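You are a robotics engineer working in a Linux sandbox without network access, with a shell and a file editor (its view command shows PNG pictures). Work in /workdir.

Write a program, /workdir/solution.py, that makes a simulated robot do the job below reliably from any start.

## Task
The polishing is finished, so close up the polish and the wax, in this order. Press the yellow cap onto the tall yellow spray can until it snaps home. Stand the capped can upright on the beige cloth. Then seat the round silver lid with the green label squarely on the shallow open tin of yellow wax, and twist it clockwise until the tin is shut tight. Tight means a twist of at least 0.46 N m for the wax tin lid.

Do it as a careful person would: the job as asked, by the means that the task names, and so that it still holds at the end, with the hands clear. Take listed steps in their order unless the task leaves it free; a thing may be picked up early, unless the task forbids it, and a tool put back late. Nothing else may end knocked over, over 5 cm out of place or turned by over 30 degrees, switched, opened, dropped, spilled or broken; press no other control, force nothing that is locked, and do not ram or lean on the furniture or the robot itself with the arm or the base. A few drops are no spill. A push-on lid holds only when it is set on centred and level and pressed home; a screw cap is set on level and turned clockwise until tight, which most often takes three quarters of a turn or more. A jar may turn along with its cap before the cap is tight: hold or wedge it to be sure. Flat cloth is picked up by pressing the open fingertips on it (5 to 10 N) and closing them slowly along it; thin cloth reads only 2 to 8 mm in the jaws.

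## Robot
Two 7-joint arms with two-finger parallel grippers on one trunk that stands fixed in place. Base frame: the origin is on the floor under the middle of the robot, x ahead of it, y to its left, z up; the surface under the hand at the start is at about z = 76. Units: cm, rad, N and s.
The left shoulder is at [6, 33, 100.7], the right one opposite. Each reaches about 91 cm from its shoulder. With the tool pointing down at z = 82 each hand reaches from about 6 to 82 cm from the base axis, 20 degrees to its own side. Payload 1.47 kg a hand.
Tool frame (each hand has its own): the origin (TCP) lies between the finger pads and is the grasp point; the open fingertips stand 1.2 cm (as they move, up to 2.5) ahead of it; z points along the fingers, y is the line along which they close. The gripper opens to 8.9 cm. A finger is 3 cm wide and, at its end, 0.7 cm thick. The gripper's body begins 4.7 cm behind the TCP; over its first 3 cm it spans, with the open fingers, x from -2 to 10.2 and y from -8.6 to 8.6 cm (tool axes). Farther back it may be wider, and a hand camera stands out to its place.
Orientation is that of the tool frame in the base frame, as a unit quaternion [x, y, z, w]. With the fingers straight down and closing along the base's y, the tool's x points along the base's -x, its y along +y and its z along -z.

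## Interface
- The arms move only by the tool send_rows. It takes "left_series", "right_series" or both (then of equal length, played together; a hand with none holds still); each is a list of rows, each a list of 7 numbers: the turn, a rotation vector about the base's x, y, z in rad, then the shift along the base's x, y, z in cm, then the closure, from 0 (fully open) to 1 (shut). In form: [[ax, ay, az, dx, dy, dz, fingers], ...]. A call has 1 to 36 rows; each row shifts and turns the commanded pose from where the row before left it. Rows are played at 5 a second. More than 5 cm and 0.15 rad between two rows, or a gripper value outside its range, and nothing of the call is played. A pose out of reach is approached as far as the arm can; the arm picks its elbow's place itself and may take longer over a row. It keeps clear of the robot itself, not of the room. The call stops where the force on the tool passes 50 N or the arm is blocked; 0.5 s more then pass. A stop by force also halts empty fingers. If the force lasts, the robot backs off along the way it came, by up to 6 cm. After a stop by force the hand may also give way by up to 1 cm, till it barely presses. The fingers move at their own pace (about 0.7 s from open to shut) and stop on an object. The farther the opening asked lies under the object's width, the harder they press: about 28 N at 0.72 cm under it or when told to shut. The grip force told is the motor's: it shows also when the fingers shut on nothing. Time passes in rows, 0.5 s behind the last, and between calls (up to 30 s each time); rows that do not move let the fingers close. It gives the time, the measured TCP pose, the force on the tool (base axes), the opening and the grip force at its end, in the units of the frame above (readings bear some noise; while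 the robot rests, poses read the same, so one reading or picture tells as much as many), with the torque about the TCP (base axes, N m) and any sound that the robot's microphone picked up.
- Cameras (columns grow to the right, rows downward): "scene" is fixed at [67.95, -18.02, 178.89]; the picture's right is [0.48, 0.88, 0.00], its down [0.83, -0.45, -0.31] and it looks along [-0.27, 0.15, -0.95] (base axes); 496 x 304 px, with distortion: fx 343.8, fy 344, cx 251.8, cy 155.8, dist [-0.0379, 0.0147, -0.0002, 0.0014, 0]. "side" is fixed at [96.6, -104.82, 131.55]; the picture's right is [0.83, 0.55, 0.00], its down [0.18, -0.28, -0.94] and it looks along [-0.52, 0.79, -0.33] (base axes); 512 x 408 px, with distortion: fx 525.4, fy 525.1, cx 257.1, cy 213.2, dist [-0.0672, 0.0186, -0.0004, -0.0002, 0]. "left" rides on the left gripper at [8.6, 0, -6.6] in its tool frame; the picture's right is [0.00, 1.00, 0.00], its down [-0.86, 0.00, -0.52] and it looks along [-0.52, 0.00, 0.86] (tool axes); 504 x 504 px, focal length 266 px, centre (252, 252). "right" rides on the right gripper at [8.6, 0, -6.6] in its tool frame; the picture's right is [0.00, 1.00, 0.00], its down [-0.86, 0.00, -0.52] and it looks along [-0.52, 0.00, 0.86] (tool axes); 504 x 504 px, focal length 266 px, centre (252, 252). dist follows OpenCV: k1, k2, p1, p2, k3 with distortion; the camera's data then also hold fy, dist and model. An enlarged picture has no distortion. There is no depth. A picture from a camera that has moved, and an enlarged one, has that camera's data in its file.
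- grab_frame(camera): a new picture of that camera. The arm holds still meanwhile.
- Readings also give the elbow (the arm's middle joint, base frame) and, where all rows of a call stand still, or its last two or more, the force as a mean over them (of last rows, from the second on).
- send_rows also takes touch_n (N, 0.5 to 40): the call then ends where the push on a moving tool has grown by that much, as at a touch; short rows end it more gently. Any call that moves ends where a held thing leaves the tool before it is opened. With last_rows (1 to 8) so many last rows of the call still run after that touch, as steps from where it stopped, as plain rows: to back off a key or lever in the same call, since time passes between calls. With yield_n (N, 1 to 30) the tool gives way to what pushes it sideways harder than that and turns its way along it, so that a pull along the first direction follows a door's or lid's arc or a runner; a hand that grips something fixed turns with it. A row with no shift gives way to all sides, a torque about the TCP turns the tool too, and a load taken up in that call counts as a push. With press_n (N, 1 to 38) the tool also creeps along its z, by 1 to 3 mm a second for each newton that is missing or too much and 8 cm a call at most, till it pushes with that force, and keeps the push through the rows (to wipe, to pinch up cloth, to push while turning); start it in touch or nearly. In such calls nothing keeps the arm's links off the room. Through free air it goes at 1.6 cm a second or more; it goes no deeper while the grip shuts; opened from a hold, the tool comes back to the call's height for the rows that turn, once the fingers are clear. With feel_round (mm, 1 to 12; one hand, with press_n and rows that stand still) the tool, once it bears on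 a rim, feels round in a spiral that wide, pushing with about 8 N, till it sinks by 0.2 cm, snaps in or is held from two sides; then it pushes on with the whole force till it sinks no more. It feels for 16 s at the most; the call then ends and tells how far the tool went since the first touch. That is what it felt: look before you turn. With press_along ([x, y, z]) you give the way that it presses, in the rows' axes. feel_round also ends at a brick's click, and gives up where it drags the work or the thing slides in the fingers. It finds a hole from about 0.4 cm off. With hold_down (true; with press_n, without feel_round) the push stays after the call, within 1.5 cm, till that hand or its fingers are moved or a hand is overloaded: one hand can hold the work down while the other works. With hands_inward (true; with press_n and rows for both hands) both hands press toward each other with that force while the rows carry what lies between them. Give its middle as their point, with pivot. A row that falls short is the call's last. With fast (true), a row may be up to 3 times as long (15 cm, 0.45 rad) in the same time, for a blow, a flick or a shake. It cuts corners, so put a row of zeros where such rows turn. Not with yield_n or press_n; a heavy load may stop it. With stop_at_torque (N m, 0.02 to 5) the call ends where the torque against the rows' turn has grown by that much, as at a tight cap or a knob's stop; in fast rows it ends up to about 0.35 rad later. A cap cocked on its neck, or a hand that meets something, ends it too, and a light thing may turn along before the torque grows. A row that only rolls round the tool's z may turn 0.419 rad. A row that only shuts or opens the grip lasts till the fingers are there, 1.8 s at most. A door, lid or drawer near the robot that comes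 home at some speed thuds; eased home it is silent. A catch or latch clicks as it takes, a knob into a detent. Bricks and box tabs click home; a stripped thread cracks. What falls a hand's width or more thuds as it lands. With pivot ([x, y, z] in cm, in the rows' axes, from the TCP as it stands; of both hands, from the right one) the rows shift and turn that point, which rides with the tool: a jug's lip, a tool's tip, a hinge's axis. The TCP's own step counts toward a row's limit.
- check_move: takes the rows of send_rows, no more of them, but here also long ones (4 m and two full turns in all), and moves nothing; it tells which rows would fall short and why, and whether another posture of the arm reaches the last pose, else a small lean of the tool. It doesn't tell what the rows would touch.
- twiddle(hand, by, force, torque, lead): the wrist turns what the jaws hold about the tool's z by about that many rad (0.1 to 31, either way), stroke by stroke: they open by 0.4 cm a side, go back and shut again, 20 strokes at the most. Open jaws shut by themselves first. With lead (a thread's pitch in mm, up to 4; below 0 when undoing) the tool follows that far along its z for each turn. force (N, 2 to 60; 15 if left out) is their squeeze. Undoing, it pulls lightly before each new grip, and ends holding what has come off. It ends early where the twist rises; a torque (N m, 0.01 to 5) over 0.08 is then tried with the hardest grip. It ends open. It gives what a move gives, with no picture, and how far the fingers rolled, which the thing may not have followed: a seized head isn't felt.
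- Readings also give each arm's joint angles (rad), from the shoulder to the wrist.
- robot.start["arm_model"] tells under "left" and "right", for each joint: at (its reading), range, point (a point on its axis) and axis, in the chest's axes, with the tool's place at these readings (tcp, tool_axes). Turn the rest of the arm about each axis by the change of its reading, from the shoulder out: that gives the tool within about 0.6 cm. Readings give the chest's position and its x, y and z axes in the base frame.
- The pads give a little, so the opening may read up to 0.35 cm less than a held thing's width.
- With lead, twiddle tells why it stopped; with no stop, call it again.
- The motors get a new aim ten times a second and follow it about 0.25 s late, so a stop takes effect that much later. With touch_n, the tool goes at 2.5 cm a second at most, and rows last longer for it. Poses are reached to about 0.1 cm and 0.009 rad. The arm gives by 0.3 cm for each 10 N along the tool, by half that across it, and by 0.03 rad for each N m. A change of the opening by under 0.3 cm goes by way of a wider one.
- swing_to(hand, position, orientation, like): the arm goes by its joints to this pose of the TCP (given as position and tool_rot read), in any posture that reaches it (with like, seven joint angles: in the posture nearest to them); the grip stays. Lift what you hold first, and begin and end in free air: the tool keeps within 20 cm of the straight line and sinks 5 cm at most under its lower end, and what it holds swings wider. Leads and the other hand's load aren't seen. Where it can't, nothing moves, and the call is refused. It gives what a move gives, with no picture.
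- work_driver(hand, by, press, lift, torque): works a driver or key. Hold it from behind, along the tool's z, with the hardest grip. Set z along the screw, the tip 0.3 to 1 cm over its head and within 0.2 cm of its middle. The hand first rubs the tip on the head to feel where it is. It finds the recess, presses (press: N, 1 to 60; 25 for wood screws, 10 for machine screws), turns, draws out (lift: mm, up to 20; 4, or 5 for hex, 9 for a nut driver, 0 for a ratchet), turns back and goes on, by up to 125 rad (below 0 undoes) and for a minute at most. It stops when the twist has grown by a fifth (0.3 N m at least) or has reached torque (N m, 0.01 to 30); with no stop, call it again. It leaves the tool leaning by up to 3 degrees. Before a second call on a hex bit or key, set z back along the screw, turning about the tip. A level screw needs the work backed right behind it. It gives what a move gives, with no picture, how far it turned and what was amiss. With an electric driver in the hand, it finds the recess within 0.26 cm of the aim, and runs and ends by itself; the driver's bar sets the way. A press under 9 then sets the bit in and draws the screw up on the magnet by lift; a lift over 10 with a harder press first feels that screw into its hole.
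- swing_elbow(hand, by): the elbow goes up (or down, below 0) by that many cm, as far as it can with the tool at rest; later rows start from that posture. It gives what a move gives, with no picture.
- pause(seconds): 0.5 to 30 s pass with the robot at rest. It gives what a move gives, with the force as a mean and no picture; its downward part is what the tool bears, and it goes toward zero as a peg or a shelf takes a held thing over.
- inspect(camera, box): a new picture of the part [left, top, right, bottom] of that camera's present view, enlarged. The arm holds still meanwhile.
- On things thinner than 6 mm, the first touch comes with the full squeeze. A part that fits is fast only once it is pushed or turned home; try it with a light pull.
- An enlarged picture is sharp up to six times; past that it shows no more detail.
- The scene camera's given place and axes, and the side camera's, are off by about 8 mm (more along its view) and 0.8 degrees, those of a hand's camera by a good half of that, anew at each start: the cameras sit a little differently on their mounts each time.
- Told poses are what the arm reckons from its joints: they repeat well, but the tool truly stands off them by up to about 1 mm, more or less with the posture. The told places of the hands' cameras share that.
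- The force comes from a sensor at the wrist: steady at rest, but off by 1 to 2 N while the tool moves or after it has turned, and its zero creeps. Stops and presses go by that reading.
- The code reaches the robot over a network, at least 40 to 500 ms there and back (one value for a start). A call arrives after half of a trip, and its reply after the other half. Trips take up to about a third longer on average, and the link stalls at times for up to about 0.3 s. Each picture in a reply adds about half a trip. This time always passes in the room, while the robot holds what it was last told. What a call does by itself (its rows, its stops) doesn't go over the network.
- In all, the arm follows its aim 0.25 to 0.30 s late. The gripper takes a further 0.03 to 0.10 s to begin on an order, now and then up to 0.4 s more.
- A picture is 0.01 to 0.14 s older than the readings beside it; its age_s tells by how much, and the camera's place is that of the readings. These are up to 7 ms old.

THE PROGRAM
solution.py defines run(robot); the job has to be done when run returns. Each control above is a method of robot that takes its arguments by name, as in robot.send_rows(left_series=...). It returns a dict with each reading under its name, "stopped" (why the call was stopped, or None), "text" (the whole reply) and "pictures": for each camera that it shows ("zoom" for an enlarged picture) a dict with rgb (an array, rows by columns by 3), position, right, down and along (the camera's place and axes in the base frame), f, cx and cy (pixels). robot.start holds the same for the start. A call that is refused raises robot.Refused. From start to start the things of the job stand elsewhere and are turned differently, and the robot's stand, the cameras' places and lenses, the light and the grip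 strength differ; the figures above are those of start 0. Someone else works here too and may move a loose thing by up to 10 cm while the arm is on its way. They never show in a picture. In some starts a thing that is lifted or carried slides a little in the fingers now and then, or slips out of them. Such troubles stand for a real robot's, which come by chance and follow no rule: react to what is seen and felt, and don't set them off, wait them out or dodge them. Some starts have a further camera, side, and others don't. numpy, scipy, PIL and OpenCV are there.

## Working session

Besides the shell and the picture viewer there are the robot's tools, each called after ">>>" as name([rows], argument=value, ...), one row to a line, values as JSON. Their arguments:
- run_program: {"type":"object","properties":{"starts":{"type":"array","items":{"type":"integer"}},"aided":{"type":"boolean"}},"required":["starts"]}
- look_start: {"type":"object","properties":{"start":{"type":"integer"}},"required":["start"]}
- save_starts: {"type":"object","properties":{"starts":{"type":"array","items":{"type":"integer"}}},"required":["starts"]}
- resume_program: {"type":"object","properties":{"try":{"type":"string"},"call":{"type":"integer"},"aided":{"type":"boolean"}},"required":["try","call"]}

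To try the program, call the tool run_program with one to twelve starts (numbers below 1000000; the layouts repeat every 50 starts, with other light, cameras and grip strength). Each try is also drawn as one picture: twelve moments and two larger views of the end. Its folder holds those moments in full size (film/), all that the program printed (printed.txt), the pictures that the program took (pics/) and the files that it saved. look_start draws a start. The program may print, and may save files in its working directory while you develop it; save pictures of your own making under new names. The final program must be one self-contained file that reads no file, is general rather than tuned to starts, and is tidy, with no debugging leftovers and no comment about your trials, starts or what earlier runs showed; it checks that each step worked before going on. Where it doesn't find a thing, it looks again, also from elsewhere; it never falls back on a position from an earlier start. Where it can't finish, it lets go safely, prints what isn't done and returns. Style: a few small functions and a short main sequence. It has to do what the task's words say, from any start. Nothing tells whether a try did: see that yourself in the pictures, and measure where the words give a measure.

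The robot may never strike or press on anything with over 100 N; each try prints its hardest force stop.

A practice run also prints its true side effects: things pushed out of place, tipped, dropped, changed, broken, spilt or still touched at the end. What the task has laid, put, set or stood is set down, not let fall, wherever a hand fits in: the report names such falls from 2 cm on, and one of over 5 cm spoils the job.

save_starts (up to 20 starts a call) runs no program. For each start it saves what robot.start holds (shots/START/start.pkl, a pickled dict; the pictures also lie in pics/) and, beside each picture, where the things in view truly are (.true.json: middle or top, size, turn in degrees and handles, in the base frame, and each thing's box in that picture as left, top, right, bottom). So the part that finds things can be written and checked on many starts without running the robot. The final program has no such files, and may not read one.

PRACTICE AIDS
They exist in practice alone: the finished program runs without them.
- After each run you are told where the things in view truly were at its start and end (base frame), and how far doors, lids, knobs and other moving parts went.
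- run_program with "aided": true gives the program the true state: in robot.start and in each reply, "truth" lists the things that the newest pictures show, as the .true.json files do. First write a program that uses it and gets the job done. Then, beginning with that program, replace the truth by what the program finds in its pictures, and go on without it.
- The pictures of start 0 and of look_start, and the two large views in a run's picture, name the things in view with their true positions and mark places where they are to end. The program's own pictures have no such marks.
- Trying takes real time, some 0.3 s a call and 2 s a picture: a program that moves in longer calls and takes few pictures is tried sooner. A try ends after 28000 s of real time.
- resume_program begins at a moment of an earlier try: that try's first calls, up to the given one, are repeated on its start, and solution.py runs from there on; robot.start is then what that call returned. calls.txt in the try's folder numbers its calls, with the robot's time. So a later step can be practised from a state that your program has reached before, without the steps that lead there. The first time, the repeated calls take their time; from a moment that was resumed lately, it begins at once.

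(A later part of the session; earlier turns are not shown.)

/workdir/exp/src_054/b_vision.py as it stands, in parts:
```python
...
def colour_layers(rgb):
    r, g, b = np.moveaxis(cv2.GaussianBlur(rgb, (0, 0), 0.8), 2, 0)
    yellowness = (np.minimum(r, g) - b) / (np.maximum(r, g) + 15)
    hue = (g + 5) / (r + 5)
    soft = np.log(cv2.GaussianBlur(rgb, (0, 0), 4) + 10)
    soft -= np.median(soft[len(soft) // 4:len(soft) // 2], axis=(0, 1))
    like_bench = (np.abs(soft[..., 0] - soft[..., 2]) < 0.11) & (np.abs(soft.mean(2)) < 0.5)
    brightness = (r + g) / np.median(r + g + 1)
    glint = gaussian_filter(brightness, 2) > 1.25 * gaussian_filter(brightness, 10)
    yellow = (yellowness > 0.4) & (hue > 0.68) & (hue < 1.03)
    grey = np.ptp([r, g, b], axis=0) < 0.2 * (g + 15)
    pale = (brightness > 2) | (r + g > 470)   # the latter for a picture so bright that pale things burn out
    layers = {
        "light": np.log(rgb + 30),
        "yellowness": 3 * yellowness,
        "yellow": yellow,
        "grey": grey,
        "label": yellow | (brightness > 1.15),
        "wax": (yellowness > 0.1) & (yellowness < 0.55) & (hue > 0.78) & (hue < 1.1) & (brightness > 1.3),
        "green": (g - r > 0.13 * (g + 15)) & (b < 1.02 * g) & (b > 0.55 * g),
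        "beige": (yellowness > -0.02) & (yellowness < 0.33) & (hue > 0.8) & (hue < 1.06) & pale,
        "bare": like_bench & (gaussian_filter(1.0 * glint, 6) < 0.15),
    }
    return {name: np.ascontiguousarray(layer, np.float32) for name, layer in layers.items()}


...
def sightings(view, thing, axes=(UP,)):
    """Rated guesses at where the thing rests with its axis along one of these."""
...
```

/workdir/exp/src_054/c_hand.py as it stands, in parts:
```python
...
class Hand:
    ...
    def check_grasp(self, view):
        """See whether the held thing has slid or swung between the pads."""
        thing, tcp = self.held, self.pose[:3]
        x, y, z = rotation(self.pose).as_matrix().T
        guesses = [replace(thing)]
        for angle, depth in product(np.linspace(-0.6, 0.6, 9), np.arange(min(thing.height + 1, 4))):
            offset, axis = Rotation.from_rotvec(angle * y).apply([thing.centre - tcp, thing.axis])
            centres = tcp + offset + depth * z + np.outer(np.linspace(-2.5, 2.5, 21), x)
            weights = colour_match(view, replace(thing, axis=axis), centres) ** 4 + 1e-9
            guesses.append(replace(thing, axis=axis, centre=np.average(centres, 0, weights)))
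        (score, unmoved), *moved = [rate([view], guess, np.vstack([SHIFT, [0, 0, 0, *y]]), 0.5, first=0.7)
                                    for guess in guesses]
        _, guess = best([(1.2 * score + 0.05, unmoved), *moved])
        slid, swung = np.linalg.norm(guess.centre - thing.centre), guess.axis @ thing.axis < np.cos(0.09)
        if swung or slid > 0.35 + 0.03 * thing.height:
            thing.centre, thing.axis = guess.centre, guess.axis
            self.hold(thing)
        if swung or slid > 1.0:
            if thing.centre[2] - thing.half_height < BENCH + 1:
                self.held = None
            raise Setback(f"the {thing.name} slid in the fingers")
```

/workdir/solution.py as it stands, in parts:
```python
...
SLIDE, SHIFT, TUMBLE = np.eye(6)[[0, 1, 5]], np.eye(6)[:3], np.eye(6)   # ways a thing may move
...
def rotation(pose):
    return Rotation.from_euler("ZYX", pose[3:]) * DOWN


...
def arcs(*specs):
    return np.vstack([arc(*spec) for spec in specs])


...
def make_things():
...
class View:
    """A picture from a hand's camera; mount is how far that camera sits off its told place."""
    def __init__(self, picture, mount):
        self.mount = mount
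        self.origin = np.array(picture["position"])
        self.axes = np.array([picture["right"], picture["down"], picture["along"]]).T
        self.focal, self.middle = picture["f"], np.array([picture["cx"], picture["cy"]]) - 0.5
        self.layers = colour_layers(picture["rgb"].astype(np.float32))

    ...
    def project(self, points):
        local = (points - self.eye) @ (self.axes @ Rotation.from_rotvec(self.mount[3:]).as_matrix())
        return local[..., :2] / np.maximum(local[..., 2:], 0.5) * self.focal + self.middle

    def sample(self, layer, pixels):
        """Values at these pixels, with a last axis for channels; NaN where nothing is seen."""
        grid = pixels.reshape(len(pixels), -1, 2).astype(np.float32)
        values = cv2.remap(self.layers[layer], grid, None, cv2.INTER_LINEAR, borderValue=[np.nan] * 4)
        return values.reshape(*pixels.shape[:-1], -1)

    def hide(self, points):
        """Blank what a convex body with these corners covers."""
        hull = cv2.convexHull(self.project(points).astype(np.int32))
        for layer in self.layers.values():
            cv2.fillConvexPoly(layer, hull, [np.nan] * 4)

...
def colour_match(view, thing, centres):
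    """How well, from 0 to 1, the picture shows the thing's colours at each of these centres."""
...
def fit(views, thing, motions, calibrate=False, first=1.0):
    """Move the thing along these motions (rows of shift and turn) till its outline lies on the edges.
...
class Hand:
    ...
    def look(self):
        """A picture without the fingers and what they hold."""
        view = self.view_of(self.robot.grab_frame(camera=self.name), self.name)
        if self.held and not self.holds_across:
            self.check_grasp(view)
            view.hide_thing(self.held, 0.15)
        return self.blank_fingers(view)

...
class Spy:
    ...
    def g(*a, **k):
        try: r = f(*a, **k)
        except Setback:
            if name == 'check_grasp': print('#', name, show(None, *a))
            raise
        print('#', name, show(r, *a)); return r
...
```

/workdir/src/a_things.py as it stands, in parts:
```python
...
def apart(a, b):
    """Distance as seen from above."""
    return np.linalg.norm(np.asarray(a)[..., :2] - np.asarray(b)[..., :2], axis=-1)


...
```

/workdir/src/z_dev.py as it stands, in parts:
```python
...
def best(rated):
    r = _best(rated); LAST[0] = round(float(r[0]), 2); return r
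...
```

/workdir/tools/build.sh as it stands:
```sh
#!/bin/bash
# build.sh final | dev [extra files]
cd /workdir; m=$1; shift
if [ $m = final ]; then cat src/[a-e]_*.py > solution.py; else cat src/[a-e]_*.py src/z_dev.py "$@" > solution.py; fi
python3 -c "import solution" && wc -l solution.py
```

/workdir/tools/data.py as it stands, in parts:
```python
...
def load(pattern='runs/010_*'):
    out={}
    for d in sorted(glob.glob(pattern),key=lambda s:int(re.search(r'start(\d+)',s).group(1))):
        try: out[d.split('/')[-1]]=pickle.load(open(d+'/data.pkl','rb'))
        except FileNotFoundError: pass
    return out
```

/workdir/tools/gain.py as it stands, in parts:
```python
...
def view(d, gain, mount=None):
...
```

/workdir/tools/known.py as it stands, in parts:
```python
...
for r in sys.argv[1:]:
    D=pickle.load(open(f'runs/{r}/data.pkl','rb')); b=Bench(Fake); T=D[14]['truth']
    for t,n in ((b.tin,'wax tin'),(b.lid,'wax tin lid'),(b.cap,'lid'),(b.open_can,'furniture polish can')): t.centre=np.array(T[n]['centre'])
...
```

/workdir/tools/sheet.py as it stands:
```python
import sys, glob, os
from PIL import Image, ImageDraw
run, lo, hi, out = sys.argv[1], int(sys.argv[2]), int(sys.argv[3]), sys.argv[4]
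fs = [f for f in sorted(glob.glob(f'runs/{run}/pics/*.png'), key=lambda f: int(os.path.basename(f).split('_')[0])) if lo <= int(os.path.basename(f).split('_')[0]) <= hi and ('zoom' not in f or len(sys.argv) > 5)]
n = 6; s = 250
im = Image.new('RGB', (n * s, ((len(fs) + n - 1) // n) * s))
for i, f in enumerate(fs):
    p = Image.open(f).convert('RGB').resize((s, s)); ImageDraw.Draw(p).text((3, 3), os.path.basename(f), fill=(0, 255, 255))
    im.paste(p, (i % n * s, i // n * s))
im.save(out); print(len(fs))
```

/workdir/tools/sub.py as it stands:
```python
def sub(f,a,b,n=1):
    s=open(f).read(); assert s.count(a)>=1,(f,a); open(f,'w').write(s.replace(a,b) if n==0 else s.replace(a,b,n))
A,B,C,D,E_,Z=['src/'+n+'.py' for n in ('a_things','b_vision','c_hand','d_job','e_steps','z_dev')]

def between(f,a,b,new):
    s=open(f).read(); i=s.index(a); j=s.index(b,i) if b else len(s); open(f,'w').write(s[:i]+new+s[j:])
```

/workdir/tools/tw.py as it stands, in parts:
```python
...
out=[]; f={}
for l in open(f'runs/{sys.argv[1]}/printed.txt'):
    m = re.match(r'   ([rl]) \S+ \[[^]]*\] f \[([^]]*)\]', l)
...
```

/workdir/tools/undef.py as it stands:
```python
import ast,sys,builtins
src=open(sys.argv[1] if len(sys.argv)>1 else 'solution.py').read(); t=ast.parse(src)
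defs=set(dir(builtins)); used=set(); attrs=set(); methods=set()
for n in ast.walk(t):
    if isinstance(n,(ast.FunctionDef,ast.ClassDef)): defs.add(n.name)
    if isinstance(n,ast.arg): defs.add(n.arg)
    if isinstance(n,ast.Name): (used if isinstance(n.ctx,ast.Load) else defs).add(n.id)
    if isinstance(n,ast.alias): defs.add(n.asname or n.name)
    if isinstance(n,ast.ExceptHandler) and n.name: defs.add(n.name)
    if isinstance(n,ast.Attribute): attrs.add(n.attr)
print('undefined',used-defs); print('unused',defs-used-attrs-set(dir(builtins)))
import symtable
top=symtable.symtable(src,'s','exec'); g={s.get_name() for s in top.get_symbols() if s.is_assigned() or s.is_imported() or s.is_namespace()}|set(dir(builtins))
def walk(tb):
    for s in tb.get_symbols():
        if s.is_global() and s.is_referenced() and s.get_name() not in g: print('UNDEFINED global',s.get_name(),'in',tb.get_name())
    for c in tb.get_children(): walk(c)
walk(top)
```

View /workdir/exp/l101.png

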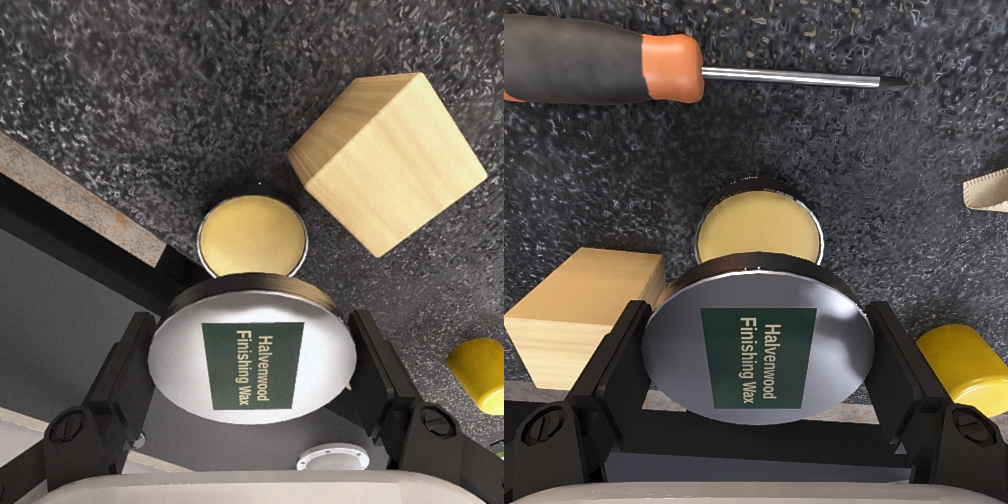

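```bash
cd /workdir && bash tools/build.sh final && cat > tools/lidfalse.py <<'E'
import sys, glob, pickle; sys.path.insert(0, '.')
from solution import *
for r,i in (('059_start101',26),('038_start106',62),('032_start54',86),('033_start63',11),('029_start62',78),('023_start55',62),('059_start49',26)):
    d=pickle.load(open(f'runs/{r}/data.pkl','rb'))[i]
    lid=make_things()[4]; lid.centre,lid.axis=d['held'][1:]
    v=View(d['pic'],d['mount'].copy()); P=d['pose']
    v.hide(rotation(P).apply(list(product((0, 3.9), (-8, 8), (-8, -4.5)))) + P[:3])
    y=rotation(P).as_matrix().T[1]; g=replace(lid)
    e=fit([v],g,np.vstack([SHIFT,[0,0,0,*y]]),first=0.7)
    cs=[colour_match(v,replace(g,patches=(p,)),g.centre[None])[0] for p in g.patches]
    px=v.project(arcs((1.2,.5),(1.8,.5))+lid.centre).round().astype(int)
    print(r,round(e,2),np.round(cs,2),np.round(g.centre-lid.centre,2),np.median(d['pic']['rgb'][px[:,1],px[:,0]],axis=0))
E
python3 tools/lidfalse.py
```

```text
1183 solution.py
059_start101 0.96 [0. 1. 1.] [-0.01 -0.02  0.05] [78.  86.5 79.5]
038_start106 0.95 [0. 1. 1.] [ 0.04 -0.11  0.02] [70.5 75.5 63. ]
032_start54 0.96 [0.   0.99 1.  ] [ 0.09 -0.03  0.05] [77.5 78.5 71.5]
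033_start63 0.47 [0. 1. 1.] [-0.12 -0.34 -0.14] [71.  80.5 75. ]
029_start62 0.85 [0. 1. 1.] [-0.04 -0.07  0.  ] [63.5 72.5 62.5]
023_start55 0.79 [0. 1. 1.] [ 0.14 -0.01 -0.03] [57.5 63.5 52. ]
059_start49 0.88 [0.52 1.   1.  ] [-0.09 -0.1  -0.07] [46.5 59.  55.5]
```

```bash
cd /workdir && echo "spot lid false: $(grep -h 'spot.*False.*tin lid' runs/0[2345]*/printed.txt | wc -l) of $(grep -h 'spot.*tin lid' runs/0[2345]*/printed.txt | wc -l)"; grep 'spot.*False.*tin lid' runs/0[2345]*/printed.txt | cut -c6-150; cat > tools/green.py <<'E'
import sys, glob, pickle, re; sys.path.insert(0, '.')
from solution import *
from multiprocessing import Pool
def one(f):
    D=pickle.load(open(f,'rb')); out=[]
    for l in open(f.replace('data.pkl','printed.txt')):
        m=re.match(r'# (spot|examine|check_grasp) p(\d+) (?!False).*tin lid \[([^]]*)\] tilt 0',l)
        if not m: continue
        i=int(m[2]); c=np.array(m[3].split(),float); sh=[]
        for d in (D[i-3:i+1] if m[1]=='examine' else [D[i]]):
            pic=d['pic']; v=View.__new__(View); v.mount=d['mount']; v.origin=np.array(pic['position']); v.axes=np.array([pic['right'],pic['down'],pic['along']]).T; v.focal=pic['f']; v.middle=np.array([pic['cx'],pic['cy']])-.5
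            r,g,b=np.moveaxis(cv2.GaussianBlur(pic['rgb'].astype(np.float32),(0,0),0.8),2,0)
            v.layers={t:np.ascontiguousarray((g-r>t*(g+15))&(b<1.02*g)&(b>0.55*g),np.float32) for t in (0.13,0.07)}
            sh.append([np.nanmean(v.sample(t,v.project(p+c))) for t in (0.13,0.07) for p in (arcs((1.2,.5),(1.8,.5)),arcs((5,.5)))])
        out.append((m[1],f[5:17],*np.mean(sh,0)))
    return out
with Pool(2) as p: R=sum(p.map(one,sorted(glob.glob('runs/0[345]*/data.pkl'))),[])
for k in ('spot','examine','check_grasp'):
    a=np.array([r[2:] for r in R if r[0]==k]); print(k,len(a))
    for j,n in enumerate(('in .13','out .13','in .07','out .07')): print('  ',n,np.round(np.nanpercentile(a[:,j],[0,1,5,25,50,95,99,100]),2))
E
python3 tools/green.py 2>/dev/null
```

```text
spot lid false: 0 of 453
spot 301
   in .13 [0.08 0.23 0.5  0.56 0.62 0.79 0.87 0.92]
   out .13 [0. 0. 0. 0. 0. 0. 0. 0.]
   in .07 [0.5  0.52 0.57 0.62 0.76 0.94 0.97 0.99]
   out .07 [0. 0. 0. 0. 0. 0. 0. 0.]
examine 256
   in .13 [0.48 0.53 0.56 0.6  0.62 0.79 0.81 0.83]
   out .13 [0. 0. 0. 0. 0. 0. 0. 0.]
   in .07 [0.59 0.6  0.62 0.65 0.68 0.84 0.87 0.89]
   out .07 [0. 0. 0. 0. 0. 0. 0. 0.]
check_grasp 84
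   in .13 [0.06 0.07 0.16 0.31 0.41 0.73 0.8  0.8 ]
   out .13 [0.   0.   0.   0.   0.   0.08 0.08 0.08]
   in .07 [0.33 0.38 0.49 0.63 0.74 0.85 0.89 0.9 ]
   out .07 [0.   0.   0.   0.   0.   0.08 0.1  0.17]
```

```bash
cd /workdir && python3 - <<'E'
import sys; sys.path.insert(0,'tools')
from sub import *
sub(B,'(g - r > 0.13 * (g + 15))','(g - r > 0.085 * (g + 15))')
sub(C,'''        _, guess = best([(1.2 * score + 0.05, unmoved), *moved])
''','''        _, guess = best([(max(1.2 * score + 0.05, 0.35), unmoved), *moved])   # a move has to show clearly
''')
E
bash tools/build.sh final && cat > tools/green2.py <<'E'
import sys; sys.path.insert(0,'tools')
from gain import *
def two(f):
    D = pickle.load(open(f, 'rb')); lid = make_things()[4]
    if len(D) < 16 or any(d['tag'] != 'tour' for d in D[:5]) or 'wax tin lid' not in D[15]['truth']: return None
    c = D[15]['truth']['wax tin lid']['centre']
    ss = [p for d in D[:5] for p in sightings(view(d, 1.0), lid)]
    cast = max(np.median((x[...,1]-x[...,0])/(x[...,1]+15)) for x in (d['pic']['rgb'][126:252].astype(float) for d in D[:5]))
    return f[5:17], best(p for p in ss if apart(p[1].centre, c) < 5)[0], best(p for p in ss if apart(p[1].centre, c) >= 5)[0], cast
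fs = {int(f.split('start')[1].split('/')[0]): f for f in sorted(glob.glob('runs/0[345]*/data.pkl')) if not f.startswith(('runs/055','runs/056','runs/057'))}
with Pool(2) as p: R=[r for r in p.map(two, list(fs.values())) if r]
a=np.array([r[1:] for r in R]); print(len(R))
for j,n in enumerate(('true','false','cast')): print(n, np.round(np.percentile(a[:,j],[0,2,10,50,90,98,100]),3))
E
time python3 tools/green2.py
```

```text
1183 solution.py
63
true [0.    0.569 0.599 0.747 0.839 0.9   0.953]
false [0.06  0.072 0.09  0.163 0.217 0.27  0.581]
cast [-0.073 -0.072 -0.058 -0.028  0.012  0.04   0.048]
real	1m29.677s
user	2m42.685s
sys	0m8.796s
```

```bash
cd /workdir && cat >> tools/green2.py <<'E'
for r in R:
    if r[2] > 0.3 or r[1] < 0.5:
        D = pickle.load(open(glob.glob('runs/' + r[0].rstrip('/') + '/data.pkl')[0], 'rb'))
        print(r, [(i, D[i]['truth'].get('wax tin lid', {}).get('centre')) for i in (2, 4, 9, 15)])
E
python3 tools/green2.py | tail -2; bash tools/build.sh final; python3 tools/undef.py; awk 'length>120' solution.py | wc -l; cp solution.py exp/final_060.py; rm -rf exp/src_060; cp -r src exp/src_060
```

```text
cast [-0.073 -0.072 -0.058 -0.028  0.012  0.04   0.048]
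('034_start63/', 0.0, np.float64(0.5809172520976329), np.float64(-0.02976190476190476)) [(2, [45.9, -9.5, 78.6]), (4, [45.9, -9.5, 78.6]), (9, [45.9, -9.5, 78.6]), (15, [49.9, -22.4, 76.5])]
1183 solution.py
undefined set()
unused {'_', '__init__'}
UNDEFINED global self in top
0
```

>>> run_program(starts=[142,143,144,145,146,147,148,99,151,154,155,180])

```text
start 142: the program ran to its end; ended at 811 s after 417 calls; force stops 0; side effects: none; picture: runs/060_start142/film.png
truly, at the start (base frame, cm): furniture polish can middle [47.4, 35.3, 85.7], turned 34.0 degrees; polishing cloth middle [61.6, -32.0, 76.8], its own corners [[55.5, -19.0, 76.1], [63.4, -34.1, 76.1], [65.8, -44.9, 76.1], [75.4, -30.9, 76.1]], 70% lying open; wax tin middle [43.9, -7.1, 77.1], turned 88.0 degrees; wax tin lid middle [45.0, 3.0, 83.5], turned -90.0 degrees; maple test block middle [45.0, 3.0, 79.5], turned -90.0 degrees; lid middle [41.0, -25.0, 78.6], turned -90.0 degrees; bench brush middle [61.8, 21.9, 78.3], turned -90.0 degrees; cross screwdriver middle [59.5, -3.0, 77.5], turned -86.0 degrees
truly, at the end (base frame, cm): furniture polish can middle [47.4, 35.3, 85.7], turned 34.0 degrees; polishing cloth middle [61.6, -32.0, 76.8], its own corners [[55.5, -19.0, 76.1], [63.4, -34.1, 76.1], [65.8, -44.9, 76.1], [75.4, -30.9, 76.1]], 70% lying open; wax tin middle [43.9, -7.1, 77.1], turned 88.0 degrees; lid middle [41.0, -25.0, 78.6], turned -90.0 degrees
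Setback: the tin lid is nowhere to be seen
Setback: the tin lid is nowhere to be seen
Setback: the tin lid is nowhere to be seen
Not done: survey, cap the can, stand can on cloth, tighten the lid

start 143: the program ran to its end; ended at 493 s after 260 calls; force stops 0; side effects: none; picture: runs/060_start143/film.png
truly, at the start (base frame, cm): furniture polish can middle [39.1, 40.4, 85.7], turned -85.0 degrees; polishing cloth middle [56.6, -27.0, 76.8], its own corners [[50.5, -14.0, 76.1], [58.4, -29.1, 76.1], [60.8, -39.9, 76.1], [70.4, -25.9, 76.1]], 70% lying open; wax tin middle [39.5, -3.7, 77.1], turned -25.0 degrees; wax tin lid middle [40.0, 8.0, 83.5], turned -90.0 degrees; maple test block middle [40.0, 8.0, 79.5], turned -90.0 degrees; lid middle [36.0, -20.0, 78.6], turned -90.0 degrees; cross screwdriver middle [54.5, 2.0, 77.5], turned -86.0 degrees
truly, at the end (base frame, cm): furniture polish can middle [58.0, -27.8, 85.9], turned -85.0 degrees; polishing cloth middle [56.6, -27.0, 76.6], its own corners [[50.6, -13.9, 76.1], [58.1, -29.2, 76.0], [60.9, -39.9, 76.1], [70.4, -25.8, 76.3]], 70% lying open; wax tin middle [39.7, -3.6, 77.1], turned -29.0 degrees; lid middle [58.0, -27.6, 95.1], turned -90.0 degrees; guitar neck middle [58.9, -50.7, 78.7], turned -90.0 degrees; bench brush middle [56.8, 26.9, 78.3], turned -90.0 degrees; wax tin lid middle [39.7, -3.6, 78.1], turned 164.0 degrees
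truly, parts that move: first tuning key turns from 0 (shut) to 360 (open) degrees: 0 at the start, 0 to 0 on the way, 0 at the end; second tuning key turns from 0 (shut) to 360 (open) degrees: 0 at the start, 0 to 0 on the way, 0 at the end; third tuning key turns from 0 (shut) to 360 (open) degrees: 0 at the start, 0 to 0 on the way, 0 at the end; fourth tuning key turns from 0 (shut) to 360 (open) degrees: -0 at the start, -0 to -0 on the way, -0 at the end; fifth tuning key turns from 0 (shut) to 360 (open) degrees: 0 at the start, 0 to 0 on the way, 0 at the end
Done.

start 144: the program ran to its end; ended at 669 s after 339 calls; force stops 0; side effects: none; picture: runs/060_start144/film.png
truly, at the start (base frame, cm): furniture polish can middle [49.5, 21.8, 85.7], turned -151.0 degrees; polishing cloth middle [61.6, -27.0, 76.8], its own corners [[55.5, -14.0, 76.1], [63.4, -29.1, 76.1], [65.8, -39.9, 76.1], [75.4, -25.9, 76.1]], 70% lying open; wax tin middle [43.1, -9.5, 77.1], turned -125.0 degrees; wax tin lid middle [45.0, 8.0, 83.5], turned -90.0 degrees; maple test block middle [45.0, 8.0, 79.5], turned -90.0 degrees; lid middle [41.0, -20.0, 78.6], turned -90.0 degrees; cross screwdriver middle [59.5, 2.0, 77.5], turned -86.0 degrees; spare pickup middle [65.5, 7.0, 76.8], turned -90.0 degrees; bench brush middle [61.8, 26.9, 78.3], turned -90.0 degrees
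truly, at the end (base frame, cm): furniture polish can middle [62.6, -26.7, 85.9], turned -154.0 degrees; polishing cloth middle [61.6, -27.0, 76.6], its own corners [[55.6, -13.9, 76.1], [63.1, -29.2, 76.0], [65.9, -39.9, 76.1], [75.4, -25.8, 76.2]], 70% lying open; wax tin middle [43.3, -9.4, 77.1], turned -130.0 degrees; lid middle [62.6, -26.4, 95.1], turned -100.0 degrees; wax tin lid middle [43.3, -9.4, 78.1], turned 163.0 degrees
truly, parts that move: first tuning key turns from 0 (shut) to 360 (open) degrees: 0 at the start, 0 to 0 on the way, 0 at the end; second tuning key turns from 0 (shut) to 360 (open) degrees: 0 at the start, 0 to 0 on the way, 0 at the end; third tuning key turns from 0 (shut) to 360 (open) degrees: 0 at the start, 0 to 0 on the way, 0 at the end; fourth tuning key turns from 0 (shut) to 360 (open) degrees: -0 at the start, -0 to -0 on the way, -0 at the end
Setback: the cap came off the can
Done.

start 145: the program ran to its end; ended at 597 s after 263 calls; force stops 0; side effects: none; picture: runs/060_start145/film.png
truly, at the start (base frame, cm): furniture polish can middle [45.3, 33.5, 85.7], turned 8.0 degrees; polishing cloth middle [56.6, -27.0, 76.8], its own corners [[50.5, -14.0, 76.1], [58.4, -29.1, 76.1], [60.8, -39.9, 76.1], [70.4, -25.9, 76.1]], 70% lying open; wax tin middle [29.8, 8.6, 77.1], turned -47.0 degrees; wax tin lid middle [40.0, 8.0, 83.5], turned -90.0 degrees; maple test block middle [40.0, 8.0, 79.5], turned -90.0 degrees; lid middle [36.0, -20.0, 78.6], turned -90.0 degrees; cross screwdriver middle [54.5, 2.0, 77.5], turned -86.0 degrees; bench brush middle [56.8, 26.9, 78.3], turned -90.0 degrees
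truly, at the end (base frame, cm): furniture polish can middle [57.5, -27.8, 85.9], turned 9.0 degrees; polishing cloth middle [56.7, -27.0, 76.5], its own corners [[50.6, -13.9, 76.1], [58.2, -29.1, 76.0], [60.9, -39.9, 76.1], [70.4, -25.9, 76.2]], 70% lying open; wax tin middle [29.7, 8.8, 77.1], turned -53.0 degrees; lid middle [57.4, -27.6, 95.1], turned -90.0 degrees; guitar neck middle [58.9, -50.7, 78.7], turned -90.0 degrees; bench brush middle [56.8, 26.9, 78.3], turned -90.0 degrees
truly, parts that move: first tuning key turns from 0 (shut) to 360 (open) degrees: 0 at the start, 0 to 0 on the way, 0 at the end; second tuning key turns from 0 (shut) to 360 (open) degrees: 0 at the start, 0 to 0 on the way, 0 at the end; third tuning key turns from 0 (shut) to 360 (open) degrees: 0 at the start, 0 to 0 on the way, 0 at the end; fourth tuning key turns from 0 (shut) to 360 (open) degrees: -0 at the start, -0 to -0 on the way, -0 at the end; fifth tuning key turns from 0 (shut) to 360 (open) degrees: 0 at the start, 0 to 0 on the way, 0 at the end
Done.

start 146: the program ran to its end; ended at 696 s after 347 calls; force stops 0; side effects: none; picture: runs/060_start146/film.png
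truly, at the start (base frame, cm): furniture polish can middle [52.2, 32.3, 85.7], turned 98.0 degrees; polishing cloth middle [61.6, -32.0, 76.8], its own corners [[55.5, -19.0, 76.1], [63.4, -34.1, 76.1], [65.8, -44.9, 76.1], [75.4, -30.9, 76.1]], 70% lying open; wax tin middle [38.2, -7.8, 77.1], turned 50.0 degrees; lid middle [41.0, -25.0, 78.6], turned -90.0 degrees; wax tin lid middle [45.0, 3.0, 83.5], turned -90.0 degrees; maple test block middle [45.0, 3.0, 79.5], turned -90.0 degrees
truly, at the end (base frame, cm): furniture polish can middle [63.0, -32.8, 85.9], turned 100.0 degrees; polishing cloth middle [61.7, -32.0, 76.6], its own corners [[55.6, -18.9, 76.1], [63.1, -34.2, 76.0], [65.9, -44.9, 76.1], [75.4, -30.9, 76.2]], 70% lying open; wax tin middle [38.4, -7.8, 77.1], turned 44.0 degrees; lid middle [62.9, -32.5, 95.1], turned -80.0 degrees; wax tin lid middle [38.4, -7.8, 78.1], turned 157.0 degrees
truly, parts that move: first tuning key turns from 0 (shut) to 360 (open) degrees: 0 at the start, 0 to 0 on the way, 0 at the end; second tuning key turns from 0 (shut) to 360 (open) degrees: 0 at the start, 0 to 0 on the way, 0 at the end; third tuning key turns from 0 (shut) to 360 (open) degrees: 0 at the start, 0 to 0 on the way, 0 at the end; fourth tuning key turns from 0 (shut) to 360 (open) degrees: -0 at the start, -0 to -0 on the way, -0 at the end; fifth tuning key turns from 0 (shut) to 360 (open) degrees: 0 at the start, 0 to 0 on the way, 0 at the end
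Setback: the spray can slipped out of the fingers
Setback: the spray can slipped out of the fingers
Setback: the capped can slid down to the bench
Done.

start 147: the program ran to its end; ended at 554 s after 260 calls; force stops 0; side effects: none; picture: runs/060_start147/film.png
truly, at the start (base frame, cm): furniture polish can middle [51.4, 32.6, 85.7], turned 77.0 degrees; polishing cloth middle [61.6, -27.0, 76.8], its own corners [[55.6, -14.0, 76.1], [63.4, -29.1, 76.1], [65.9, -39.9, 76.1], [75.4, -25.9, 76.1]], 70% lying open; wax tin middle [38.4, -7.1, 77.1], turned -49.0 degrees; lid middle [41.0, -20.0, 78.6], turned -90.0 degrees; wax tin lid middle [45.0, 8.0, 83.5], turned -90.0 degrees; maple test block middle [45.0, 8.0, 79.5], turned -90.0 degrees
truly, at the end (base frame, cm): furniture polish can middle [62.5, -27.7, 85.9], turned 77.0 degrees; polishing cloth middle [61.7, -27.0, 76.5], its own corners [[55.6, -13.9, 76.1], [63.2, -29.1, 76.0], [65.9, -39.9, 76.1], [75.4, -25.9, 76.2]], 70% lying open; wax tin middle [38.8, -7.0, 77.1], turned -62.0 degrees; lid middle [62.4, -27.5, 95.1], turned -90.0 degrees; wax tin lid middle [38.8, -7.0, 78.1], turned 156.0 degrees
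truly, parts that move: first tuning key turns from 0 (shut) to 360 (open) degrees: 0 at the start, 0 to 0 on the way, 0 at the end; second tuning key turns from 0 (shut) to 360 (open) degrees: 0 at the start, 0 to 0 on the way, 0 at the end; third tuning key turns from 0 (shut) to 360 (open) degrees: 0 at the start, 0 to 0 on the way, 0 at the end; fourth tuning key turns from 0 (shut) to 360 (open) degrees: -0 at the start, -0 to -0 on the way, -0 at the end; fifth tuning key turns from 0 (shut) to 360 (open) degrees: 0 at the start, 0 to 0 on the way, 0 at the end
Done.

start 148: the program ran to its end; ended at 559 s after 261 calls; force stops 0; side effects: none; picture: runs/060_start148/film.png
truly, at the start (base frame, cm): furniture polish can middle [41.5, 34.0, 85.7], turned 24.0 degrees; polishing cloth middle [56.6, -27.0, 76.8], its own corners [[50.5, -14.0, 76.1], [58.4, -29.1, 76.1], [60.8, -39.9, 76.1], [70.4, -25.9, 76.1]], 70% lying open; wax tin middle [34.3, -4.5, 77.1], turned 108.0 degrees; wax tin lid middle [40.0, 8.0, 83.5], turned -90.0 degrees; maple test block middle [40.0, 8.0, 79.5], turned -90.0 degrees; lid middle [36.0, -20.0, 78.6], turned -90.0 degrees
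truly, at the end (base frame, cm): furniture polish can middle [57.5, -27.3, 85.9], turned 25.0 degrees; polishing cloth middle [56.6, -27.0, 76.6], its own corners [[50.6, -13.9, 76.1], [58.1, -29.2, 76.0], [60.9, -39.9, 76.1], [70.4, -25.9, 76.2]], 70% lying open; wax tin middle [34.6, -4.3, 77.1], turned 96.0 degrees; lid middle [57.5, -27.1, 95.1], turned -90.0 degrees; guitar neck middle [58.9, -50.7, 78.7], turned -90.0 degrees; wax tin lid middle [34.6, -4.3, 78.1], turned 155.0 degrees; bench brush middle [56.8, 26.9, 78.3], turned -90.0 degrees
truly, parts that move: second tuning key turns from 0 (shut) to 360 (open) degrees: 0 at the start, 0 to 0 on the way, 0 at the end; third tuning key turns from 0 (shut) to 360 (open) degrees: 0 at the start, 0 to 0 on the way, 0 at the end; first tuning key turns from 0 (shut) to 360 (open) degrees: 0 at the start, 0 to 0 on the way, 0 at the end; fourth tuning key turns from 0 (shut) to 360 (open) degrees: -0 at the start, -0 to -0 on the way, -0 at the end; fifth tuning key turns from 0 (shut) to 360 (open) degrees: 0 at the start, 0 to 0 on the way, 0 at the end
Done.

start 99: the program ran to its end; ended at 536 s after 260 calls; force stops 0; side effects: none; picture: runs/060_start99/film.png
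truly, at the start (base frame, cm): furniture polish can middle [42.7, 37.0, 85.7], turned -163.0 degrees; polishing cloth middle [66.6, -27.0, 76.8], its own corners [[60.5, -14.0, 76.1], [68.4, -29.1, 76.1], [70.8, -39.9, 76.1], [80.4, -25.9, 76.1]], 70% lying open; wax tin middle [55.5, -1.7, 77.1], turned 160.0 degrees; lid middle [46.0, -20.0, 78.6], turned -90.0 degrees; wax tin lid middle [50.0, 8.0, 83.5], turned -90.0 degrees; maple test block middle [50.0, 8.0, 79.5], turned -90.0 degrees
truly, at the end (base frame, cm): furniture polish can middle [67.4, -27.8, 85.9], turned -163.0 degrees; polishing cloth middle [66.6, -27.0, 76.5], its own corners [[60.6, -13.9, 76.1], [68.2, -29.2, 76.0], [70.9, -39.9, 76.1], [80.4, -25.8, 76.3]], 70% lying open; wax tin middle [56.0, -1.8, 77.1], turned 147.0 degrees; lid middle [67.3, -27.6, 95.1], turned -90.0 degrees
truly, parts that move: first tuning key turns from 0 (shut) to 360 (open) degrees: 0 at the start, 0 to 0 on the way, 0 at the end; second tuning key turns from 0 (shut) to 360 (open) degrees: 0 at the start, 0 to 0 on the way, 0 at the end; third tuning key turns from 0 (shut) to 360 (open) degrees: 0 at the start, 0 to 0 on the way, 0 at the end; fourth tuning key turns from 0 (shut) to 360 (open) degrees: -0 at the start, -0 to -0 on the way, -0 at the end; fifth tuning key turns from 0 (shut) to 360 (open) degrees: 0 at the start, 0 to 0 on the way, 0 at the end
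Done.

start 151: the program ran to its end; ended at 524 s after 275 calls; force stops 0; side effects: none; picture: runs/060_start151/film.png
truly, at the start (base frame, cm): furniture polish can middle [46.3, 43.7, 85.7], turned 28.0 degrees; polishing cloth middle [56.6, -27.0, 76.8], its own corners [[50.6, -14.0, 76.1], [58.4, -29.1, 76.1], [60.9, -39.9, 76.1], [70.4, -25.9, 76.1]], 70% lying open; wax tin middle [31.1, 8.7, 77.1], turned -85.0 degrees; wax tin lid middle [40.0, 8.0, 83.5], turned -90.0 degrees; lid middle [36.0, -20.0, 78.6], turned -90.0 degrees; maple test block middle [40.0, 8.0, 79.5], turned -90.0 degrees; bench brush middle [56.8, 26.9, 78.3], turned -90.0 degrees; cross screwdriver middle [54.5, 2.0, 77.5], turned -86.0 degrees; penlight battery middle [64.0, -6.5, 78.5], turned -90.0 degrees; spare pickup middle [60.5, 7.0, 76.8], turned -90.0 degrees; pencil middle [64.5, 25.5, 76.4], turned -81.0 degrees
truly, at the end (base frame, cm): furniture polish can middle [57.5, -27.8, 85.9], turned 28.0 degrees; polishing cloth middle [56.7, -27.0, 76.6], its own corners [[50.6, -13.9, 76.1], [58.1, -29.1, 76.0], [60.9, -39.9, 76.1], [70.4, -25.9, 76.2]], 70% lying open; wax tin middle [31.5, 9.1, 77.1], turned -96.0 degrees; lid middle [57.3, -27.6, 95.1], turned -90.0 degrees; guitar neck middle [58.9, -50.7, 78.7], turned -90.0 degrees; bench brush middle [56.8, 26.9, 78.3], turned -90.0 degrees
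truly, parts that move: second tuning key turns from 0 (shut) to 360 (open) degrees: 0 at the start, 0 to 0 on the way, 0 at the end; third tuning key turns from 0 (shut) to 360 (open) degrees: 0 at the start, 0 to 0 on the way, 0 at the end; first tuning key turns from 0 (shut) to 360 (open) degrees: 0 at the start, 0 to 0 on the way, 0 at the end; fourth tuning key turns from 0 (shut) to 360 (open) degrees: -0 at the start, -0 to -0 on the way, -0 at the end; fifth tuning key turns from 0 (shut) to 360 (open) degrees: 0 at the start, 0 to 0 on the way, 0 at the end
Done.

start 154: the program ran to its end; ended at 486 s after 262 calls; force stops 0; side effects: none; picture: runs/060_start154/film.png
truly, at the start (base frame, cm): furniture polish can middle [45.4, 28.2, 85.7], turned 175.0 degrees; polishing cloth middle [66.6, -22.0, 76.8], its own corners [[60.6, -9.0, 76.1], [68.4, -24.1, 76.1], [70.9, -34.9, 76.1], [80.4, -20.9, 76.1]], 70% lying open; wax tin middle [47.1, -25.4, 77.1], turned 86.0 degrees; lid middle [46.0, -15.0, 78.6], turned -90.0 degrees; wax tin lid middle [50.0, 13.0, 83.5], turned -90.0 degrees; maple test block middle [50.0, 13.0, 79.5], turned -90.0 degrees
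truly, at the end (base frame, cm): furniture polish can middle [67.4, -22.3, 85.9], turned 175.0 degrees; polishing cloth middle [66.6, -22.0, 76.6], its own corners [[60.6, -8.9, 76.1], [68.2, -24.2, 76.0], [70.9, -34.9, 76.1], [80.4, -20.8, 76.3]], 69% lying open; wax tin middle [47.1, -25.2, 77.1], turned 74.0 degrees; wax tin lid middle [47.1, -25.2, 78.1], turned 145.0 degrees; lid middle [67.4, -22.1, 95.1], turned -90.0 degrees
truly, parts that move: second tuning key turns from 0 (shut) to 360 (open) degrees: 0 at the start, 0 to 0 on the way, 0 at the end; third tuning key turns from 0 (shut) to 360 (open) degrees: 0 at the start, 0 to 0 on the way, 0 at the end; fourth tuning key turns from 0 (shut) to 360 (open) degrees: -0 at the start, -0 to -0 on the way, -0 at the end; fifth tuning key turns from 0 (shut) to 360 (open) degrees: 0 at the start, 0 to 0 on the way, 0 at the end; first tuning key turns from 0 (shut) to 360 (open) degrees: 0 at the start, 0 to 0 on the way, 0 at the end; guitar volume knob turns from 0 (shut) to 270 (open) degrees: 270 at the start, 270 to 270 on the way, 270 at the end
Done.

start 155: the program ran to its end; ended at 581 s after 303 calls; force stops 0; side effects: none; picture: runs/060_start155/film.png
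truly, at the start (base frame, cm): furniture polish can middle [43.7, 41.3, 85.7], turned -37.0 degrees; polishing cloth middle [61.6, -27.0, 76.8], its own corners [[55.5, -14.0, 76.1], [63.4, -29.1, 76.1], [65.8, -39.9, 76.1], [75.4, -25.9, 76.1]], 70% lying open; wax tin middle [51.2, -1.7, 77.1], turned -87.0 degrees; wax tin lid middle [45.0, 8.0, 83.5], turned -90.0 degrees; lid middle [41.0, -20.0, 78.6], turned -90.0 degrees; maple test block middle [45.0, 8.0, 79.5], turned -90.0 degrees; cross screwdriver middle [59.5, 2.0, 77.5], turned -86.0 degrees; penlight battery middle [69.0, -6.5, 78.5], turned -90.0 degrees
truly, at the end (base frame, cm): furniture polish can middle [62.5, -27.6, 85.9], turned -37.0 degrees; polishing cloth middle [61.6, -27.0, 76.5], its own corners [[55.6, -13.9, 76.1], [63.2, -29.1, 76.0], [65.9, -39.9, 76.1], [75.4, -25.9, 76.2]], 70% lying open; wax tin middle [51.5, -1.7, 77.1], turned -110.0 degrees; lid middle [62.4, -27.5, 95.1], turned -90.0 degrees
truly, parts that move: first tuning key turns from 0 (shut) to 360 (open) degrees: 0 at the start, 0 to 0 on the way, 0 at the end; second tuning key turns from 0 (shut) to 360 (open) degrees: 0 at the start, 0 to 0 on the way, 0 at the end; third tuning key turns from 0 (shut) to 360 (open) degrees: 0 at the start, 0 to 0 on the way, 0 at the end; fourth tuning key turns from 0 (shut) to 360 (open) degrees: -0 at the start, -0 to -0 on the way, -0 at the end; fifth tuning key turns from 0 (shut) to 360 (open) degrees: 0 at the start, 0 to 0 on the way, 0 at the end
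Done.

start 180: the program ran to its end; ended at 490 s after 260 calls; force stops 0; side effects: none; picture: runs/060_start180/film.png
truly, at the start (base frame, cm): furniture polish can middle [36.3, 39.3, 85.7], turned 15.0 degrees; polishing cloth middle [61.6, -22.0, 76.8], its own corners [[55.5, -9.0, 76.1], [63.4, -24.1, 76.1], [65.9, -34.9, 76.1], [75.4, -20.9, 76.1]], 70% lying open; wax tin middle [44.8, 1.3, 77.1], turned 88.0 degrees; wax tin lid middle [45.0, 13.0, 83.5], turned -90.0 degrees; lid middle [41.0, -15.0, 78.6], turned -90.0 degrees; maple test block middle [45.0, 13.0, 79.5], turned -90.0 degrees
truly, at the end (base frame, cm): furniture polish can middle [62.6, -22.4, 85.9], turned 14.0 degrees; polishing cloth middle [61.6, -22.0, 76.6], its own corners [[55.6, -8.9, 76.1], [63.1, -24.2, 76.0], [65.9, -34.9, 76.1], [75.4, -20.8, 76.3]], 69% lying open; wax tin middle [45.1, 1.0, 77.1], turned 80.0 degrees; lid middle [62.6, -22.2, 95.1], turned -91.0 degrees; guitar neck middle [63.9, -45.7, 78.7], turned -90.0 degrees
truly, parts that move: first tuning key turns from 0 (shut) to 360 (open) degrees: 0 at the start, 0 to 0 on the way, 0 at the end; second tuning key turns from 0 (shut) to 360 (open) degrees: 0 at the start, 0 to 0 on the way, 0 at the end; third tuning key turns from 0 (shut) to 360 (open) degrees: 0 at the start, 0 to 0 on the way, 0 at the end; fourth tuning key turns from 0 (shut) to 360 (open) degrees: -0 at the start, -0 to -0 on the way, -0 at the end
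Done.
```

```bash
cd /workdir && ls runs/060_start142/pics | head -24 | tr '\n' ' '; python3 tools/sheet.py 060_start142 1 44 exp/s142.png z; cat runs/060_start142/pics/$(ls runs/060_start142/pics | grep right.json | sed -n 3p)
```

```text
000_left.json 000_left.png 000_right.json 000_right.png 000_scene.json 000_scene.png 000_side.json 000_side.png 003_left.json 003_left.png 006_left.json 006_left.png 009_right.json 009_right.png 012_right.json 012_right.png 014_right.json 014_right.png 017_right.json 017_right.png 019_zoom.json 019_zoom.png 022_zoom.json 022_zoom.png 15
{"position": [29.41, -6.33, 117.66], "right": [0.1951, 0.9808, -0.0005], "down": [0.8386, -0.1665, 0.5186], "along": [0.5086, -0.1015, -0.8549], "f": 266.1, "cx": 252.0, "cy": 252.0, "age_s": 0.025}
```

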